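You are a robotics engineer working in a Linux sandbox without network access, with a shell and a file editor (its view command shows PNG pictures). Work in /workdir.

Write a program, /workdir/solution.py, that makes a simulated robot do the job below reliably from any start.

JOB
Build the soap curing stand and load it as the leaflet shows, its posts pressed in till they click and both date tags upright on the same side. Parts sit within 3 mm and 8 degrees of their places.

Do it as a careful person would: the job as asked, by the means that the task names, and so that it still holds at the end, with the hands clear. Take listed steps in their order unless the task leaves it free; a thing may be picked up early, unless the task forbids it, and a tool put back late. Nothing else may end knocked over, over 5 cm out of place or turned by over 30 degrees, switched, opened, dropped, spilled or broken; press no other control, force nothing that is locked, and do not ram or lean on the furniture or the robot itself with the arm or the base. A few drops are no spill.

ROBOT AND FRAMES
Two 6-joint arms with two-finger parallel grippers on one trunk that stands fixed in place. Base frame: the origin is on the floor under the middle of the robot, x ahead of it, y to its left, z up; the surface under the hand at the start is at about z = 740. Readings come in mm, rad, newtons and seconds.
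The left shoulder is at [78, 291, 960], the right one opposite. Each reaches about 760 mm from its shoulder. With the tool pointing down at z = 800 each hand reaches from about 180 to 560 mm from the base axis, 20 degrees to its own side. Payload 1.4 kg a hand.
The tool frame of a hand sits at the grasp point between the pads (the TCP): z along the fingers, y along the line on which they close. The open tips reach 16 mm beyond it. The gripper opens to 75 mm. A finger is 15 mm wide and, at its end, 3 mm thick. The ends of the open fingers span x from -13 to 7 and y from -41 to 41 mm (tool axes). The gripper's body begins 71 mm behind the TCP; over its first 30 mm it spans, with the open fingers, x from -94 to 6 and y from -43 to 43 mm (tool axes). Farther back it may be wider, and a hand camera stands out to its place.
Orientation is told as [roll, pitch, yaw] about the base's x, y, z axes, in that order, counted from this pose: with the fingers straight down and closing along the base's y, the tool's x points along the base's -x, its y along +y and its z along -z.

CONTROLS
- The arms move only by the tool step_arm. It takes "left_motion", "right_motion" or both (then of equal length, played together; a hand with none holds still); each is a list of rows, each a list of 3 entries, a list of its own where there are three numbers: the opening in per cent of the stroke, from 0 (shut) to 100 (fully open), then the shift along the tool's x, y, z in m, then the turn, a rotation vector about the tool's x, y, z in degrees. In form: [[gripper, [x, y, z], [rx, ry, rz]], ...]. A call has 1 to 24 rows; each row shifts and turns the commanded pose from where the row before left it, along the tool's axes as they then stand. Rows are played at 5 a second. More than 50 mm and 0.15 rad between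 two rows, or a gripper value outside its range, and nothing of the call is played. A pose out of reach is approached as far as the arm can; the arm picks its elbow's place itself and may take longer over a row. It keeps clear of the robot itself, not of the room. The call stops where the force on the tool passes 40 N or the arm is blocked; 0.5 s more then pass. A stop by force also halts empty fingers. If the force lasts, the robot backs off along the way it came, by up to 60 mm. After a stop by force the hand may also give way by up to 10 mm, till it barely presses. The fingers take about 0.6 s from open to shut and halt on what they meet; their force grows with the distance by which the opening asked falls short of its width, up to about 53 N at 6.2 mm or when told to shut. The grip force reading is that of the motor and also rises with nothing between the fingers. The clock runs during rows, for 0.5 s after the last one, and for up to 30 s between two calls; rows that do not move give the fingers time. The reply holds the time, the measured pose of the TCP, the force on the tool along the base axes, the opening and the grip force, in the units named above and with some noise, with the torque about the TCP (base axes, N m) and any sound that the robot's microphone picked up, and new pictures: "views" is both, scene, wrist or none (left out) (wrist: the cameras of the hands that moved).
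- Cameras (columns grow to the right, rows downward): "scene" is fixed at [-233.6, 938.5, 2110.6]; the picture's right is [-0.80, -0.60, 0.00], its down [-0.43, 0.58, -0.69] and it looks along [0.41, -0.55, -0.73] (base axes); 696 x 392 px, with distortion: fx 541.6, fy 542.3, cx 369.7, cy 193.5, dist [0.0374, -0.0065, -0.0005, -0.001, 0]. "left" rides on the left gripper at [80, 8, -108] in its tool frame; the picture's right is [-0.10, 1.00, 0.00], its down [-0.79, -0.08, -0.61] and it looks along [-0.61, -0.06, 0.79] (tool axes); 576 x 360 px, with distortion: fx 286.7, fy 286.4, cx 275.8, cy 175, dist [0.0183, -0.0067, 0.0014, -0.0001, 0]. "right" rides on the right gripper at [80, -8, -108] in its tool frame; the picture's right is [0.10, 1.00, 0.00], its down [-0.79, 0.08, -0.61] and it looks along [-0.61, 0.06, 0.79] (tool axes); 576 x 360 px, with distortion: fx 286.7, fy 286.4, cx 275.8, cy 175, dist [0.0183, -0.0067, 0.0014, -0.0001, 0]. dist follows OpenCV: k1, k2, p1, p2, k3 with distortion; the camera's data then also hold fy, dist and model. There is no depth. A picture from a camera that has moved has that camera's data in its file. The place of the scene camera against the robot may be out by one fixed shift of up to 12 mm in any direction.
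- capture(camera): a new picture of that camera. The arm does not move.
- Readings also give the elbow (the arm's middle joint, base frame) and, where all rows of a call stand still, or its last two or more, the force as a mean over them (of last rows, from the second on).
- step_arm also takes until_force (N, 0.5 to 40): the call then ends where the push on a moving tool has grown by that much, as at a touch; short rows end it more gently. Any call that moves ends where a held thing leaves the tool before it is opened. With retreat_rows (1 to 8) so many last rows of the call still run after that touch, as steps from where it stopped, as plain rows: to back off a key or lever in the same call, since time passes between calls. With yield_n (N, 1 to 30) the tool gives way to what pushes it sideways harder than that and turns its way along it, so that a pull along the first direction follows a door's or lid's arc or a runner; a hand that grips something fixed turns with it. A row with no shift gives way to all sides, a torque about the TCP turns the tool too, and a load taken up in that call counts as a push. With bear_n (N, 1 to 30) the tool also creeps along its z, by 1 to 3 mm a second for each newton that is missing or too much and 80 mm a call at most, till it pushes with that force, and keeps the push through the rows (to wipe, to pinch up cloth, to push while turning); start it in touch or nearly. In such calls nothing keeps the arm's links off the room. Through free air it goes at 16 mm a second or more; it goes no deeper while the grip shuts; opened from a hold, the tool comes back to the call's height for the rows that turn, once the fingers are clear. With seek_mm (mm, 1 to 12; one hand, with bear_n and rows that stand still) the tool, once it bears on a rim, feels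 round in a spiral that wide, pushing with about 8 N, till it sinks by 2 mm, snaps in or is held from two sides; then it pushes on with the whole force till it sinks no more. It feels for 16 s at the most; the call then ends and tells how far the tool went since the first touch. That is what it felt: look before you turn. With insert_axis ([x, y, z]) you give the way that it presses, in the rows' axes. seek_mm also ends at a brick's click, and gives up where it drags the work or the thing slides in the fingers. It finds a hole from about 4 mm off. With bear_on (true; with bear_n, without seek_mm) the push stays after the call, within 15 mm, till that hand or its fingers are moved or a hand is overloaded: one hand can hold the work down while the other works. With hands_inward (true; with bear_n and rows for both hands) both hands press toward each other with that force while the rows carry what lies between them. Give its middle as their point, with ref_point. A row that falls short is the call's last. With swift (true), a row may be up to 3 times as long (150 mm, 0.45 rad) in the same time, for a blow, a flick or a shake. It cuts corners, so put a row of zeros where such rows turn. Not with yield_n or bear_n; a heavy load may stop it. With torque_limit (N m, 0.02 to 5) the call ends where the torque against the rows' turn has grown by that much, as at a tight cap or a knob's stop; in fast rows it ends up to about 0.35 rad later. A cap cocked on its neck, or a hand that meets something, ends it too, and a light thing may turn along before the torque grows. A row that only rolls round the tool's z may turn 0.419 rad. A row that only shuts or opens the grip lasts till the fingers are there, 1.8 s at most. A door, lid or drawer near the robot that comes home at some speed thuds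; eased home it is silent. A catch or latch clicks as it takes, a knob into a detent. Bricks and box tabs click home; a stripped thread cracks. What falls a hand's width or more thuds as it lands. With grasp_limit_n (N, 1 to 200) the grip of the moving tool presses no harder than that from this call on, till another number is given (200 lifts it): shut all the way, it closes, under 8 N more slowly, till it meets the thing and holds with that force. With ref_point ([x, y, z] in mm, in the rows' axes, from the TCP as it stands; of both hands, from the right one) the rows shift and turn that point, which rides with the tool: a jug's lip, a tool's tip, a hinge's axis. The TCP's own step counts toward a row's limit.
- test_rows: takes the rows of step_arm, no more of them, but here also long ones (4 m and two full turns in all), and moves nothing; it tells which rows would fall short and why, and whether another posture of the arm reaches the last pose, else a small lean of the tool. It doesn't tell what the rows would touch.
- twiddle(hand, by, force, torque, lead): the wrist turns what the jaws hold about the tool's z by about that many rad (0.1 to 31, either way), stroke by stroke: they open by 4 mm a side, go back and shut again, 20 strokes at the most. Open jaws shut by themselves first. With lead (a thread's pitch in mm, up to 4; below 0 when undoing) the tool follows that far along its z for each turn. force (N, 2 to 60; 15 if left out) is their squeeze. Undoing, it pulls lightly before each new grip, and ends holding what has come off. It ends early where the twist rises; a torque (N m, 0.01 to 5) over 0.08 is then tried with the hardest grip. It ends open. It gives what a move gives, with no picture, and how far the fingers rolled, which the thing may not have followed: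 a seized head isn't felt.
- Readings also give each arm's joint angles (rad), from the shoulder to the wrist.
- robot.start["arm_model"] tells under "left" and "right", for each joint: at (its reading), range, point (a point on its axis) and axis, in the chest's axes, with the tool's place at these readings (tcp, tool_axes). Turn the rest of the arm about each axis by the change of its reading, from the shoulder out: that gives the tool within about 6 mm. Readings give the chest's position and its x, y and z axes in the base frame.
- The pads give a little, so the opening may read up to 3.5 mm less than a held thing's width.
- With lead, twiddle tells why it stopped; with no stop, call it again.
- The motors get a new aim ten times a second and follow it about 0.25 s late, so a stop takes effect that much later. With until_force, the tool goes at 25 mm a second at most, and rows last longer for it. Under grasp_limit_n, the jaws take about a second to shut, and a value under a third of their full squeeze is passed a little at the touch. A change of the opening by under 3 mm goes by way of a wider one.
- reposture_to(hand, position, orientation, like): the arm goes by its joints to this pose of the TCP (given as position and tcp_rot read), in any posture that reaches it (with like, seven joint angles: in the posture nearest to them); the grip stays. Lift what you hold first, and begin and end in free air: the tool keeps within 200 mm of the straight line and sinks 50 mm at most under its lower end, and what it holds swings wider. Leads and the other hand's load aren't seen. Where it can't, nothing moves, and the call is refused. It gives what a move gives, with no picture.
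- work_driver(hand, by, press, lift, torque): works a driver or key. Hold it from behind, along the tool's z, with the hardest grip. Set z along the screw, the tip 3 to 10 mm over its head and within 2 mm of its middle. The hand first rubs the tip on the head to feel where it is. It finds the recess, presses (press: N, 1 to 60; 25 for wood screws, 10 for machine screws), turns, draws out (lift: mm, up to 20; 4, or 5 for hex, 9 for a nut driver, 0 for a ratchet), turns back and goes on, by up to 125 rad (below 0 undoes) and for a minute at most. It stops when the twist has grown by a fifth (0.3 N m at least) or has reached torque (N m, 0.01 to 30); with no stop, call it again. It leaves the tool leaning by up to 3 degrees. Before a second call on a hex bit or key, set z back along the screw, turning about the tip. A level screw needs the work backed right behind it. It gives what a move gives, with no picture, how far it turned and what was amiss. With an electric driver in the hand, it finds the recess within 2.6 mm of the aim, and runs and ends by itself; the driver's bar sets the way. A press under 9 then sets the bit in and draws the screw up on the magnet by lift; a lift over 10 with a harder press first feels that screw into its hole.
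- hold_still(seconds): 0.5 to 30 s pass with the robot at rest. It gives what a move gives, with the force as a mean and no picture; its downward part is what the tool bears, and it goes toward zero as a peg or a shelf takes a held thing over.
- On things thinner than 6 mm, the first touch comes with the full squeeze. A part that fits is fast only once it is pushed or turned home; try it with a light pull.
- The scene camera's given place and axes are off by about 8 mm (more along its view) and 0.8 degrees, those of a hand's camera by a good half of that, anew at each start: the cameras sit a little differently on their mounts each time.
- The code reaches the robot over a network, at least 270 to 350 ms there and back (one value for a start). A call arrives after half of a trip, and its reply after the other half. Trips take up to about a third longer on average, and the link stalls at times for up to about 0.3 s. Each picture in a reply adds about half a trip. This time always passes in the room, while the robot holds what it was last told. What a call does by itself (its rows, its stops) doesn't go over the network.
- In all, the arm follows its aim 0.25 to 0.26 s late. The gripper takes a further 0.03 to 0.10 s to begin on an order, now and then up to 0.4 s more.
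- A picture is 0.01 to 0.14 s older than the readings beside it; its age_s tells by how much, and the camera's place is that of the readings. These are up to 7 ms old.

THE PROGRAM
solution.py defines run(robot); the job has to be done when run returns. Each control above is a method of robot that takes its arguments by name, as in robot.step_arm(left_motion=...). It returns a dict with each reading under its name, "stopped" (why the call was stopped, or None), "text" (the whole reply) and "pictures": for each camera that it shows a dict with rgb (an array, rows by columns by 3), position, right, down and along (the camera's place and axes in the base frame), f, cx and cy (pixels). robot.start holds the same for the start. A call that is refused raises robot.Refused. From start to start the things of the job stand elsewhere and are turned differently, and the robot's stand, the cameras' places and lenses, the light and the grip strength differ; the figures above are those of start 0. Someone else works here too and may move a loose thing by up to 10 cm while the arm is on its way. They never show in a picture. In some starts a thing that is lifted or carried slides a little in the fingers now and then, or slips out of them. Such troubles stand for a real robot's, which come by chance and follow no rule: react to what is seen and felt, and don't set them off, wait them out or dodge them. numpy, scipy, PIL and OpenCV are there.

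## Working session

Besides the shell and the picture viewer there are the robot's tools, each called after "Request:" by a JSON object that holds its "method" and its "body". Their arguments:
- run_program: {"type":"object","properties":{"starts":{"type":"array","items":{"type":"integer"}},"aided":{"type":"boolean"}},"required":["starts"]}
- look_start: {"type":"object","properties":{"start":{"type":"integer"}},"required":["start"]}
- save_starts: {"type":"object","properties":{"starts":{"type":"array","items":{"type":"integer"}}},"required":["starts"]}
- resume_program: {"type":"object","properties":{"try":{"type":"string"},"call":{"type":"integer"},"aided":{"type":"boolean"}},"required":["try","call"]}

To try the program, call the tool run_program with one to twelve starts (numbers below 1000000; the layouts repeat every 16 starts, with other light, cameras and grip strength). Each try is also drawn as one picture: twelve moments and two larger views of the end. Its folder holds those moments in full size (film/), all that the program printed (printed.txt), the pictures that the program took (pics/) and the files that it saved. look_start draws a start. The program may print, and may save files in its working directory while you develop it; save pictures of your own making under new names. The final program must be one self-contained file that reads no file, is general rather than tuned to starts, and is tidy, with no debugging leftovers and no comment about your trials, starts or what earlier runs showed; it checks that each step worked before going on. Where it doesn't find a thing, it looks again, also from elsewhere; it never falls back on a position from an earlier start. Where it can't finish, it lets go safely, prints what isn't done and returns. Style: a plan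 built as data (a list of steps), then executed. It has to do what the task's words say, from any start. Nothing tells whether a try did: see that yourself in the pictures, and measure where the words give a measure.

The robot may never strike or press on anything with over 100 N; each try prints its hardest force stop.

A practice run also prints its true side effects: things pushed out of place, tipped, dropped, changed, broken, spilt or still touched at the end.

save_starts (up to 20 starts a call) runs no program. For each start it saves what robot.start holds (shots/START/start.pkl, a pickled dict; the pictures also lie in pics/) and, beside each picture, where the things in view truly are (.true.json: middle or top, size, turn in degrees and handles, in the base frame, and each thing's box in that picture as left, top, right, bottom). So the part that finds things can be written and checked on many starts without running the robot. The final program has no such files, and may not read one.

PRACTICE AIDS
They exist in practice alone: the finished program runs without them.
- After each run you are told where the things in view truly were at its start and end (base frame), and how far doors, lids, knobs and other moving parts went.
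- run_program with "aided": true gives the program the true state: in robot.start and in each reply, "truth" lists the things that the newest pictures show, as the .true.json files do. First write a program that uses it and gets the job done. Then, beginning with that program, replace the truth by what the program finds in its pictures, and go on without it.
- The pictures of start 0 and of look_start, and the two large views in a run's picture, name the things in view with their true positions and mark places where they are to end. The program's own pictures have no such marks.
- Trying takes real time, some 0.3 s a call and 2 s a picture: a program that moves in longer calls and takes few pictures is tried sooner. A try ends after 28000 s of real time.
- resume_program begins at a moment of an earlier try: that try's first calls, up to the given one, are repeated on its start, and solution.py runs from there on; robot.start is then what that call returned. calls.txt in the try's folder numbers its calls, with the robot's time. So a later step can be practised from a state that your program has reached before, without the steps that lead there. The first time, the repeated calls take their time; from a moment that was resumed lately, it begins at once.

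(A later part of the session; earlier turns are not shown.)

```bash
cd /workdir && wc -l src/*.py dev/*.py && cat mk.sh && cat src/0*.py src/10_geometry.py src/20_arm.py
```

```text
    89 src/10_geometry.py
   174 src/20_arm.py
   124 src/25_shapes.py
   220 src/30_picture.py
   167 src/40_trays.py
   170 src/45_search.py
    99 src/50_room.py
   199 src/60_planner.py
   220 src/70_scene.py
   282 src/80_job.py
    41 src/90_plan.py
    24 dev/a1.py
     6 dev/a2.py
    22 dev/a3.py
    21 dev/a4.py
     9 dev/a5.py
    20 dev/a6.py
    18 dev/a7.py
    23 dev/cam.py
    18 dev/e1.py
    21 dev/e2.py
    30 dev/e3.py
    63 dev/e4.py
    26 dev/e5.py
     7 dev/ed.py
    35 dev/edge.py
    26 dev/head.py
    16 dev/kc.py
    53 dev/kin.py
    81 dev/lib.py
    15 dev/m1.py
    17 dev/m2.py
    72 dev/m3.py
    16 dev/m4.py
    75 dev/m5.py
    12 dev/m6.py
    19 dev/m7.py
    56 dev/reg.py
   102 dev/reg2.py
    16 dev/sheet.py
     8 dev/show.py
    34 dev/spy.py
     3 dev/t1.py
    16 dev/t10.py
    11 dev/t11.py
     6 dev/t12.py
    42 dev/t13.py
    18 dev/t14.py
    19 dev/t15.py
    13 dev/t2.py
    34 dev/t3.py
    21 dev/t4.py
    21 dev/t5.py
    12 dev/t6.py
    13 dev/t7.py
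    10 dev/t8.py
    57 dev/t9.py
    49 dev/trace.py
    14 dev/zoom.py
  3105 total
cd /workdir; cat src/*.py dev/spy.py dev/trace.py > solution.py; python -m pyflakes solution.py 2>/dev/null | head; python -c "import solution"
"""Builds the soap curing stand and loads it as the leaflet shows.

Lengths are in mm and poses are 4 x 4 matrices in the robot's base frame. Everything is
found with the two hand cameras. The job itself is the list PLAN at the end of the file.
"""
import functools
import itertools
from collections import namedtuple

import cv2
import numpy as np


class Trouble(Exception):
    """Something did not work as it should."""


class Dropped(Trouble):
    """A held thing has left the fingers."""


# ------------------------------------------------------------------------------ geometry

X, Y, Z = np.eye(3)
inverse = np.linalg.inv


def norm(vectors):
    return np.linalg.norm(vectors, axis=-1)


def unit(vectors):
    return vectors / (norm(vectors)[..., None] + 1e-12)


def shift(position):
    pose = np.eye(4)
    pose[:3, 3] = position
    return pose


def twist(step):
    """The pose of a step given as three shifts and a rotation vector in rad."""
    pose = shift(step[:3])
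    pose[:3, :3] = cv2.Rodrigues(np.array(step[3:], float))[0]
    return pose


def turn(axis, degrees):
    return twist(np.r_[0, 0, 0, axis * np.radians(degrees)])


def difference(start, end):
    """The step that leads from one pose to another, in the axes of the first."""
    step = inverse(start) @ end
    return np.r_[step[:3, 3], cv2.Rodrigues(step[:3, :3].copy())[0].ravel()]


def apart(first, second):
    """Distance and angle in degrees between two poses."""
    step = difference(first, second)
    return norm(step[:3]), np.degrees(norm(step[3:]))


def carry(pose, points):
    """Points given in a frame, in the frame that its pose is given in."""
    return points @ pose[:3, :3].T + pose[:3, 3]


def heading(vector):
    return np.degrees(np.arctan2(vector[1], vector[0]))


def level(position, yaw):
    return shift(position) @ turn(Z, yaw)


def hand_pose(position, yaw=0, lean=0, roll=0):
    """Fingers down, turned by yaw; a positive lean points them away from the camera."""
    return level(position, yaw) @ turn(X, roll) @ turn(Y, 180 - lean)


def straight(start, end, pace):
    """Poses on the straight way to end, at most pace mm apart."""
    step = difference(start, end)
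    count = int(max(norm(step[:3]) / pace, norm(step[3:]) * 300 / pace)) + 1
    return [start @ twist(step * (k + 1) / count) for k in range(count)]


# ---------------------------------------------------------------------------------- arms

UPPER_ARM, FOREARM, FOREARM_BEND = 264.0, np.hypot(60, 245), np.arctan2(60, 245)
WRIST_LINK = 74.0
WRIST_TO_TCP = np.array([44.0, 0.0, 166.3])
JOINT_LOW = np.array([-2.58, -1.535, 0.035, -1.535, 0.035, -2.059])
JOINT_HIGH = np.array([3.01, 2.059, 3.05, 1.535, 3.106, 2.059])
STROKE = 75.0


def spin(axis, angle):
    """Rotation matrices about a coordinate axis (0, 1, 2) for an array of angles."""
    matrix = np.zeros(np.shape(angle) + (3, 3))
    first, second = (axis + 1) % 3, (axis + 2) % 3
    matrix[..., axis, axis] = 1
    matrix[..., first, first] = matrix[..., second, second] = np.cos(angle)
    matrix[..., second, first] = np.sin(angle)
    matrix[..., first, second] = -np.sin(angle)
    return matrix


class Chain:
    """The kinematics of one arm as drawn. All methods take arrays of joints or poses."""

    def __init__(self, side):
        self.side = side
        self.shoulder = np.array([60.0, 300.0 * side, 960.0])
        self.flange = np.array([[1, 0, 0], [0, 0, -side], [0, side, 0]], float)

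    def links(self, joints):
        """Elbow, end of the forearm and wrist."""
        azimuth = -self.side * joints[..., :1]
        pitch = np.cumsum(joints[..., 1:4], axis=-1) - [0, FOREARM_BEND, 0]
        lengths = np.array([UPPER_ARM, FOREARM, WRIST_LINK])
        out = 20 + np.cumsum(lengths * np.sin(pitch), axis=-1)
        up = np.cumsum(lengths * np.cos(pitch), axis=-1)
        return self.shoulder + np.stack([out * np.cos(azimuth), out * np.sin(azimuth), up], -1)

    def forward(self, joints):
        rotation = (spin(2, -self.side * joints[..., 0]) @ spin(1, joints[..., 1:4].sum(-1))
                    @ spin(0, -self.side * joints[..., 4]) @ spin(1, joints[..., 5]) @ self.flange)
        pose = np.zeros(joints.shape[:-1] + (4, 4))
        pose[..., :3, :3] = rotation
        pose[..., :3, 3] = self.links(joints)[..., 2, :] + rotation @ WRIST_TO_TCP
        pose[..., 3, 3] = 1
        return pose

    def solve(self, pose):
        """The joints for a pose, and by how many mm the arm could stretch farther."""
        rotation = pose[..., :3, :3]
        wrist = pose[..., :3, 3] - rotation @ WRIST_TO_TCP - self.shoulder
        azimuth = np.arctan2(wrist[..., 1], wrist[..., 0])
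        local = spin(2, -azimuth) @ rotation
        pitch = np.arctan2(local[..., 0, 2], local[..., 2, 2]) % (2 * np.pi)
        out = norm(wrist[..., :2]) - 20 - WRIST_LINK * np.sin(pitch)
        up = wrist[..., 2] - WRIST_LINK * np.cos(pitch)
        span = np.hypot(out, up)
        bend = np.arccos(np.clip((span ** 2 - UPPER_ARM ** 2 - FOREARM ** 2)
                                 / (2 * UPPER_ARM * FOREARM), -1, 1))
        upper = np.arctan2(out, up) - np.arctan2(FOREARM * np.sin(bend),
                                                 UPPER_ARM + FOREARM * np.cos(bend))
        elbow = bend + FOREARM_BEND
        local = spin(1, -pitch) @ local
        swing = np.arctan2(local[..., 2, 2], -self.side * local[..., 1, 2])
        local = spin(0, self.side * swing) @ local @ self.flange.T
        joints = np.stack([-self.side * azimuth, upper, elbow, pitch - upper - elbow, swing,
                           np.arctan2(local[..., 0, 2], local[..., 0, 0])], -1)
        return joints, UPPER_ARM + FOREARM - span


def sag(joints):
    """How far the arm's own weight bends its joints, against a middling posture."""
    pitch = np.cumsum(joints[..., 1:4], axis=-1) - [0, FOREARM_BEND, 0]
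    lever = np.sin(pitch)
    hand = (1.0 + 0.8 * np.sin(joints[..., 4])) * lever[..., 2]
    bent = np.zeros_like(joints)
    bent[..., 1] = 0.03 * (8.7 * lever[..., 0] + 5.2 * lever[..., 1] + hand - 10)
    bent[..., 2] = 0.2 * (5.2 * lever[..., 1] + hand - 5.5)
    bent[..., 3] = 0.35 * (hand - 0.7)
    return np.radians(bent)


class Arm:
    """One arm. Poses are true ones: the errors of its readings are taken out here.

    error holds the offsets of the six joints, the shift of the shoulder and the step by
    which the camera sits off its mount.
    """

    def __init__(self, robot, name, side):
        self.robot, self.name, self.side = robot, name, side
        self.chain = Chain(side)
        self.error = np.zeros(15)
        self.note(robot.start)
        self.mount = inverse(self.read) @ camera_pose(robot.start["pictures"][name])
        self.fingertip = None
        self.opening = self.width
        self.load, self.hold, self.span = None, None, 0.0
        self.heard = ""

    def note(self, reply):
        roll, pitch, yaw = np.degrees(reply[self.name + "_tcp_rot"])
        self.read = (shift(reply[self.name + "_position"]) @ turn(Z, yaw) @ turn(Y, pitch)
                     @ turn(X, roll) @ turn(Y, 180))
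        self.joints = self.chain.solve(self.read)[0]
        self.width = reply[self.name + "_gripper_width"]
        self.force = np.array(reply[self.name + "_contact_force"])

    def true(self, joints, error=None):
        error = self.error if error is None else error
        return shift(error[6:9]) @ self.chain.forward(joints + error[:6] + sag(joints))

    @property
    def pose(self):
        return self.true(self.joints)

    @property
    def eye(self):
        """The camera's pose in the tool frame."""
        return self.mount @ twist(self.error[9:])

    def solve(self, pose):
        """The joint readings for true poses, and the room left (below 0: out of reach)."""
        joints, stretch = self.chain.solve(shift(-self.error[6:9]) @ pose)
        joints = joints - self.error[:6]
        joints = joints - sag(joints)
        limits = np.minimum(joints - JOINT_LOW, JOINT_HIGH - joints).min(-1)
        elbow = np.maximum(joints[..., 2] - FOREARM_BEND, 0)
        stretch = np.minimum(stretch, (UPPER_ARM + FOREARM) * (1 - np.cos(elbow / 2)))
        return joints, np.minimum(stretch - 4, 150 * (limits - 0.04))

    def play(self, way, **options):
        """Moves through a list of joint readings. Returns whether the move was stopped."""
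        grip = float(np.clip(100 * self.opening / STROKE, 0, 100))
        rows, last = [], self.read
        for joints in way:
            aim = self.read if joints is None else self.chain.forward(joints)
            for pose in straight(last, aim, 43):
                step = difference(last, pose)
                rows.append([grip, (step[:3] / 1000).tolist(), np.degrees(step[3:]).tolist()])
                last = pose
        for first in range(0, len(rows), 24):
            reply = self.robot.step_arm(**{self.name + "_motion": rows[first:first + 24]}, **options)
            self.note(reply)
            self.heard += str(reply.get("heard", ""))
            if self.load and self.width < self.span / 2:
                raise Dropped(f"the {self.load.name} slipped out of the fingers")
            if reply["stopped"]:
                return True
        return False

    def slide(self, *poses, pace=20, **options):
        """Moves in straight lines through poses."""
        way = [pose for start, end in zip((self.pose,) + poses, poses) for pose in straight(start, end, pace)]
        joints, room = self.solve(np.array(way))
        if room[-1] < -9:
            raise Trouble("a place is out of reach")
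        return self.play(joints, **options)

    def settle(self, pose, point, tolerance):
        """Moves to a pose until a point of the tool frame is in its place, seen from above."""
        for _ in range(4):
            self.slide(pose, pace=5)
            if norm((carry(self.pose, point) - carry(pose, point))[:2]) < tolerance:
                break

    def look(self):
        return Picture(self.robot.capture(camera=self.name)["pictures"][self.name], self)

    def grip(self, opening, squeeze=None):
        self.opening = opening
        self.play([None], **({} if squeeze is None else {"grasp_limit_n": squeeze}))

cat: 'src/0*.py': No such file or directory
```

```bash
cd /workdir && cat src/25_shapes.py src/30_picture.py
```

```text
# -------------------------------------------------------------------------------- shapes
# An edge sample is a row of a point, the normals of its two faces and a kind.

OUTLINE, RIM = 0, 1
Shape = namedtuple("Shape", "edges boxes rounding")
TABLE_Z, MAT_Z = 740.0, 746.0
POCKETS_Y = (121.1, 78.6, 36.05, -36.05, -78.6, -121.1)
HOLES = {"back left": (34, 162.1), "back right": (34, -162.1),
         "front left": (-34, 162.1), "front right": (-34, -162.1)}
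SLOT_X, POCKET_DEPTH, SLOT_DEPTH = -36.1, 12.0, 12.0
TRAY_TOP = {"base": 30.0, "deck": 20.0}
PLATE_TOP = {"base": 18.0, "deck": 8.0}
SOAP_HALF, TAG_HALF = np.array([35.0, 11.0, 25.0]), np.array([1.5, 20.0, 20.0])
POST_BODY, POST_PEG = 82.0, 12.0
CORNERS = np.array(list(itertools.product((-1, 1), repeat=3)))


def edge(start, end, face, other, kind, spacing, least=1):
    start, end = np.array(start, float), np.array(end, float)
    length = norm(end - start)
    count = max(least, int(length / spacing))
    margin = min(1.0 / length, 0.5)
    along = margin + (np.arange(count) + 0.5) / count * (1 - 2 * margin)
    return np.c_[start + (end - start) * along[:, None], np.tile(np.r_[face, other, kind], (count, 1))]


def box_edges(centre, half, spacing):
    found = []
    for k, a, b in itertools.product(range(3), (-1, 1), (-1, 1)):
        along, face, other = np.eye(3)[k], a * np.eye(3)[k - 1], b * np.eye(3)[k - 2]
        middle = centre + (face + other) * half
        found.append(edge(middle - along * half, middle + along * half, face, other, OUTLINE, spacing,
                          least=12 * bool(along @ half > 9) or 1))
    return np.vstack(found)


def recess_edges(centre, half, spacing):
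    return np.vstack([edge(centre + (out - along) * half, centre + (out + along) * half, Z, -out, RIM, spacing)
                      for out, along in ((X, Y), (-X, Y), (Y, X), (-Y, X))])


def spokes(count):
    angle = np.arange(count) * 2 * np.pi / count
    return np.c_[np.cos(angle), np.sin(angle), np.zeros(count)]


def tray_shape(name):
    plate, top = PLATE_TOP[name], TRAY_TOP[name]
    boxes = [(plate / 2 * Z, np.array([50, 178, plate / 2])), (top / 2 * Z, np.array([46, 141, top / 2]))]
    edges = [box_edges(centre, half, 8) for centre, half in boxes]
    edges += [recess_edges(np.array([0, y, top]), np.array([36.3, 12.3, 0]), 5.5) for y in POCKETS_Y]
    edges.append(recess_edges(np.array([SLOT_X, 0, top]), np.array([2.1, 21, 0]), 4))
    for x, y in HOLES.values():
        out = spokes(20)
        edges.append(np.c_[[x, y, plate] + out * (6.0 if name == "deck" else 5.4),
                           np.tile(Z, (20, 1)), -out, np.full(20, RIM)])
    if name == "deck":
        boxes.append((39 * Z, np.array([25.0, 5.0, 19.0])))
    return Shape(np.vstack(edges), boxes, 0.0)


def block_shape(half, rounding, spacing):
    return Shape(box_edges(np.zeros(3), half - rounding, spacing), [(np.zeros(3), half)], rounding)


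def post_shape():
    """A post about its middle: chamfered peg below, pointed peg above."""
    end = POST_BODY / 2
    parts = [[(0, -end - POST_PEG), (3.6, -end - POST_PEG), (5, -end - POST_PEG + 2), (5, -end)],
             [(0, -end), (9, -end), (9, end), (0, end)],
             [(5, end), (5, end + 7), (2.8, end + POST_PEG), (0, end + POST_PEG)]]
    edges = []
    for part, out in itertools.product(parts, spokes(16)):
        sides = [carry(turn(Z, half), out) for half in (-11.25, 11.25)]
        before = None
        for (r0, z0), (r1, z1) in zip(part, part[1:]):
            face, *facets = (unit(radial * (z1 - z0) - Z * (r1 - r0)) for radial in [out] + sides)
            if z1 > z0:
                edges.append(edge(out * r0 + Z * z0, out * r1 + Z * z1, *facets, OUTLINE, 4 if r0 > 8 else 1.6))
            if before is not None:
                edges.append(np.r_[out * r0 + Z * z0, before, face, OUTLINE][None])
            before = face
    boxes = [(np.zeros(3), np.array([7.0, 8.5, end])), (np.zeros(3), np.array([2.0, 2.5, end + POST_PEG]))]
    return Shape(np.vstack(edges), boxes, 0.0)


SHAPES = {"base": tray_shape("base"), "deck": tray_shape("deck"), "post": post_shape(),
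          "soap": block_shape(SOAP_HALF, 1.2, 4.5), "tag": block_shape(TAG_HALF, 0.3, 2.5)}


def finger_points(opening):
    """Points on the outlines of both fingers, in the tool frame."""
    points = []
    for z, thickness in ((16, 2.5), (6, 3.5), (-4, 5), (-15, 6.7), (-27, 12), (-40, 18), (-53, 24), (-71, 24)):
        far = -7 - (16 - z)
        for x in np.linspace(7.5, far, 2 + int((16 - z) / 17)):
            points += [(x, side * (opening / 2 + out), z) for side in (-1, 1) for out in (0, thickness)]
    return np.array(points)


class Thing:
    """A part of the job: its kind (a key of SHAPES), colour and last known pose."""

    def __init__(self, kind, colour, pose):
        self.kind, self.colour, self.pose = kind, colour, pose
        self.shape = SHAPES[kind]
        self.seat = None

    @property
    def position(self):
        return self.pose[:3, 3]

    @property
    def name(self):
        return f"{self.colour} {self.kind}" if self.kind in ("soap", "tag") else self.kind

    def covers(self, points, margin):
        """Which points lie above or below the thing, or within a margin of it."""
        corners = np.vstack([centre + half * CORNERS for centre, half in self.shape.boxes])
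        middle, size, yaw = cv2.minAreaRect(carry(self.pose, corners)[:, :2].astype(np.float32))
        local = (points[..., :2] - middle) @ turn(Z, yaw)[:2, :2]
        return np.all(abs(local) < np.array(size) / 2 + margin, -1)


# ------------------------------------------------------------------------------ pictures

# Logs of red over green and of green over blue. Charcoal is a grey darker than what is round it.
COLOURS = {"grey": (0.04, 0.12), "charcoal": (0.17, 0.2), "clay": (-0.13, 0.35), "rose": (0.36, 0.03),
           "honey": (0.27, 1.05), "blue": (-0.25, -0.15), "orange": (0.36, 0.7), "wood": (0.27, 0.42),
           "brown": (0.42, 0.4)}
UNSEEN, GREY, CHARCOAL = -1, 0, 1


def unlike(logs, colour):
    """How far the logs of colours are from a named colour, which pales in bright light."""
    red, green, blue = np.moveaxis(logs, -1, 0)
    strength = 1 - 0.7 * (green - 4.95).clip(0)
    return np.hypot(red - green - strength * COLOURS[colour][0], 0.7 * (green - blue - strength * COLOURS[colour][1]))


def camera_pose(shot):
    left, _, right = np.linalg.svd(np.array([shot["right"], shot["down"], shot["along"]]).T)
    pose = shift(shot["position"])
    pose[:3, :3] = left @ right
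    return pose


class Picture:
    """A picture of a hand camera, with the pose that it was taken from."""

    def __init__(self, shot, arm):
        self.arm, self.width = arm, arm.width
        self.joints = arm.chain.solve(camera_pose(shot) @ inverse(arm.mount))[0]
        self.rgb = cv2.GaussianBlur(np.asarray(shot["rgb"], np.uint8), (0, 0), 0.6)
        self.focal = np.array([shot["f"], shot.get("fy", shot["f"])])
        self.centre = np.array([shot["cx"], shot["cy"]])
        self.dist = np.array(shot.get("dist", np.zeros(5)), float)
        self.size = np.array(self.rgb.shape[1::-1])
        self.update()

    def update(self):
        """Works out the camera's pose, and which pixels the hand covers."""
        self.tool = self.arm.true(self.joints)
        self.pose = self.tool @ self.arm.eye
        self.hand = np.zeros(self.rgb.shape[:2], np.uint8)
        fingers = finger_points(self.width + 0.01)
        body = np.array(list(itertools.product((7, -94), (-46, 46), (-66, -100))), float)
        for part in (fingers[fingers[:, 1] > 0], fingers[fingers[:, 1] < 0], body):
            pixels = self.project(carry(self.tool, part))
            cv2.fillConvexPoly(self.hand, cv2.convexHull(pixels.round().astype(np.int32)), 1)
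        self.hand = cv2.dilate(self.hand, np.ones((9, 9), np.uint8))

    def local(self, points):
        return (points - self.pose[:3, 3]) @ self.pose[:3, :3]

    def project(self, points):
        local = self.local(points)
        x, y = np.moveaxis(local[..., :2] / np.maximum(local[..., 2:], 1), -1, 0).clip(-4, 4)
        k1, k2, p1, p2 = self.dist[:4]
        r2 = np.minimum(x * x + y * y, 2)
        radial = 1 + k1 * r2 + k2 * r2 * r2
        return self.centre + self.focal * np.stack([x * radial + 2 * p1 * x * y + p2 * (r2 + 2 * x * x),
                                                    y * radial + p1 * (r2 + 2 * y * y) + 2 * p2 * x * y], -1)

    def sees(self, points, pixels):
        """Which points lie in the picture and not behind the hand."""
        inside = np.all((pixels > 2) & (pixels < self.size - 3), -1) & (self.local(points)[..., 2] > 20)
        whole = np.where(inside[..., None], pixels, 0).round().astype(int)
        in_tool = (points - self.tool[:3, 3]) @ self.tool[:3, :3]
        between = (abs(in_tool[..., 1]) < self.width / 2 + 2) & (self.width > 14) & (in_tool[..., 2] > -60)
        return inside & ((self.hand[whole[..., 1], whole[..., 0]] == 0) | (in_tool[..., 0] > 9) | between)

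    def colours(self, pixels):
        """The colours at a two-dimensional array of pixels."""
        pixels = pixels.astype(np.float32)
        return cv2.remap(self.rgb, pixels[..., 0], pixels[..., 1], cv2.INTER_LINEAR,
                         borderMode=cv2.BORDER_REPLICATE).astype(np.float32)

    def named(self):
        """The number of the nearest named colour of each pixel."""
        logs = np.log(self.rgb.astype(np.float32) + 6)
        distances = [unlike(logs, colour) for colour in COLOURS]
        distances[CHARCOAL] += (logs[..., 1] > 4.8)
        named = np.argmin(distances, 0).astype(np.int8)
        around = cv2.morphologyEx(logs[..., 1], cv2.MORPH_CLOSE, np.ones((91, 91), np.uint8))
        dark = (around - logs[..., 1] > 0.42) & (logs[..., 1] < 4.65)
        return np.where(named <= CHARCOAL, dark, named)

    def labels(self, points):
        """The number of the named colour at each point, or UNSEEN."""
        pixels = self.project(points)
        seen = self.sees(points, pixels)
        columns, rows = pixels[seen].round().astype(int).T
        found = np.full(seen.shape, UNSEEN, np.int8)
        found[seen] = self.named[rows, columns]
        return found


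def hidden(eye, points, boxes, inset=0.3):
    """Which points have one of the boxes between them and the eye."""
    found = np.zeros(len(points), bool)
    way = eye - points + 1e-9
    for centre, half in boxes:
        low, high = (centre - half + inset - points) / way, (centre + half - inset - points) / way
        enter, leave = np.minimum(low, high).max(1), np.maximum(low, high).min(1)
        found |= (leave > np.maximum(enter, 0)) & (enter < 1)
    return found


def visible_edges(picture, thing, pose, others=()):
    """Points on the edges that the picture shows of a thing, their outward normals and kinds."""
    edges, boxes, rounding = thing.shape
    if thing.kind == "post":
        pose = pose @ turn(Z, heading(carry(inverse(pose), picture.pose[:3, 3])))
    eye = carry(inverse(pose), picture.pose[:3, 3])
    way = eye - edges[:, :3]
    front, back = (way * edges[:, 3:6]).sum(1) > 0, (way * edges[:, 6:9]).sum(1) > 0
    edges = edges[np.where(edges[:, 9] == RIM, front, front != back)]
    points, kinds = edges[:, :3], edges[:, 9]
    normals = unit(np.cross(np.cross(edges[:, 3:6], edges[:, 6:9]), points - eye))
    outward = edges[:, 6:9] + edges[:, 3:6] * (kinds == OUTLINE)[:, None]
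    normals *= np.sign((normals * outward).sum(1))[:, None]
    points = points + rounding * normals
    keep = np.ones(len(points), bool)
    if len(boxes) > 1:
        keep = ~hidden(eye, points, boxes) & ((kinds == RIM) | ~hidden(2 * points - eye, points, boxes))
    points, normals, kinds = carry(pose, points[keep]), normals[keep] @ pose[:3, :3].T, kinds[keep]
    keep = picture.sees(points, picture.project(points))
    for other in others:
        back = inverse(other.pose)
        keep &= ~hidden(carry(back, picture.pose[:3, 3]), carry(back, points), other.shape.boxes)
    return points[keep], normals[keep], kinds[keep]


def edge_strength(rgb, thing, kinds):
    """How much the colours along lines across a thing's edges look like leaving it, at each step."""
    logs = np.log(rgb + 6)
    if thing.kind in TRAY_TOP:
        like = logs[..., 0] - logs[..., 2] * (kinds == OUTLINE)[:, None]
        return 0.95 * (like[:, 2:-6] - like[:, 6:-2])
    away, light = unlike(logs, thing.colour), logs[..., 1]
    own = (2.5 - away[:, :-8] / 0.12).clip(0, 1)
    if thing.colour == "charcoal":
        away, own = away + 0.7 * light, own * ((4.8 - light[:, :-8]) / 0.2).clip(0, 1)
    rise = np.sqrt((away[:, 6:-2] - away[:, 2:-6]).clip(0) * (away[:, 8:] - away[:, :-8]).clip(0))
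    shading = (abs(light[:, 2:-6] - light[:, 6:-2]) - 0.03).clip(0, 0.2)
    return own * (rise + shading * (0.5 if thing.kind == "post" else 0.2))


def match_edges(picture, thing, pixels, across, kinds, reach):
    """How far outward each edge lies from where it is expected (pixels), and how clear it is."""
    steps = np.arange(-reach - 2, reach + 2.01, 0.5)
    line = pixels[:, None] + across[:, None] * steps[:, None]
    along = across[:, None, ::-1] * [1.3, -1.3]
    rgb = sum(picture.colours(line + k * along) for k in (-1, 0, 1)) / 3
    drop = edge_strength(rgb, thing, kinds)
    slope = norm(rgb[:, 4:-2] - rgb[:, 2:-4])
    peak = (slope[:, 1:-1] >= slope[:, :-2]) & (slope[:, 1:-1] > slope[:, 2:])
    merit = peak * np.sqrt(drop.clip(0, 0.5)) * np.exp(-0.8 * (steps[4:-4] / reach) ** 2)
    best, rows = merit.argmax(1), np.arange(len(pixels))
    before, top, after = (slope[rows, best + k] for k in range(3))
    offset = steps[best + 4] + 0.25 * (before - after) / np.minimum(before - 2 * top + after, -1e-6)
    clear = np.clip((drop[rows, best] - 0.02) / 0.1, 0, 1) * (merit.max(1) > 0)
    return offset.clip(-reach, reach), clear


Fit = namedtuple("Fit", "pose support samples information")


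def moved(pose, step):
    """A pose shifted and turned about its own origin, both along the base frame's axes."""
    return shift(pose[:3, 3] + step[:3]) @ twist(np.r_[0, 0, 0, step[3:]]) @ shift(-pose[:3, 3]) @ pose


def step_between(start, end):
    return np.r_[end[:3, 3] - start[:3, 3], cv2.Rodrigues(end[:3, :3] @ start[:3, :3].T)[0].ravel()]


def spread(along, degrees, axes=np.eye(3)):
    """The information matrix of a pose known to so many mm and degrees along the given axes."""
    sigma = np.r_[np.broadcast_to(along, 3), np.radians(np.broadcast_to(degrees, 3))]
    both = np.kron(np.eye(2), axes)
    return both @ np.diag(sigma ** -2.0) @ both.T


def fit_edges(pictures, thing, start, prior, reaches, others=(), expected=None):
    """Moves the thing's model from start onto its edges in the pictures.

    prior holds it to the expected pose. Each of several pictures may be off by a pixel or
    two. support counts the edge samples that agree in the end.
    """
    pose, expected, size = start, start if expected is None else expected, 6 + 2 * len(pictures)
    stiffness, slips = np.eye(size) * (0.5 if len(pictures) > 1 else 1e6), np.zeros(size - 6)
    stiffness[:6, :6] = prior
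    for reach in reaches:
        rows, offsets, weights = [np.zeros((0, size))], [[]], [[]]
        for k, picture in enumerate(pictures):
            points, normals, kinds = visible_edges(picture, thing, pose, others)
            if len(points):
                across, own = (normals @ picture.pose[:3, :3])[:, :2], slice(2 * k, 2 * k + 2)
                scale = picture.focal[0] / picture.local(points)[:, 2] / norm(across)
                row = np.zeros((len(points), size))
                row[:, :6] = np.c_[normals, np.cross(points - pose[:3, 3], normals)] * scale[:, None]
                row[:, 6:][:, own] = unit(across)
                offset, clear = match_edges(picture, thing, picture.project(points) + slips[own], unit(across),
                                            kinds, reach)
                rows.append(row)
                offsets.append(offset)
                weights.append(clear)
        rows, offsets, weights = np.vstack(rows), np.concatenate(offsets), np.concatenate(weights)
        astray, step = np.r_[step_between(expected, pose), slips], np.zeros(size)
        for k in range(4):
            weighted = rows.T * (0.3 * weights / (1 + ((offsets - rows @ step) * (2 + k) / reach) ** 2))
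            step = np.linalg.solve(weighted @ rows + stiffness, weighted @ offsets - stiffness @ astray)
        pose, slips = moved(pose, step[:6]), slips + step[6:]
    agreed = weights * np.exp(-0.5 * ((offsets - rows @ step) / max(0.6, 0.25 * reach)) ** 2)
    return Fit(pose, agreed.sum(), len(agreed), (weighted @ rows)[:6, :6])


def share(fit):
    return fit.support / max(fit.samples, 12)
```

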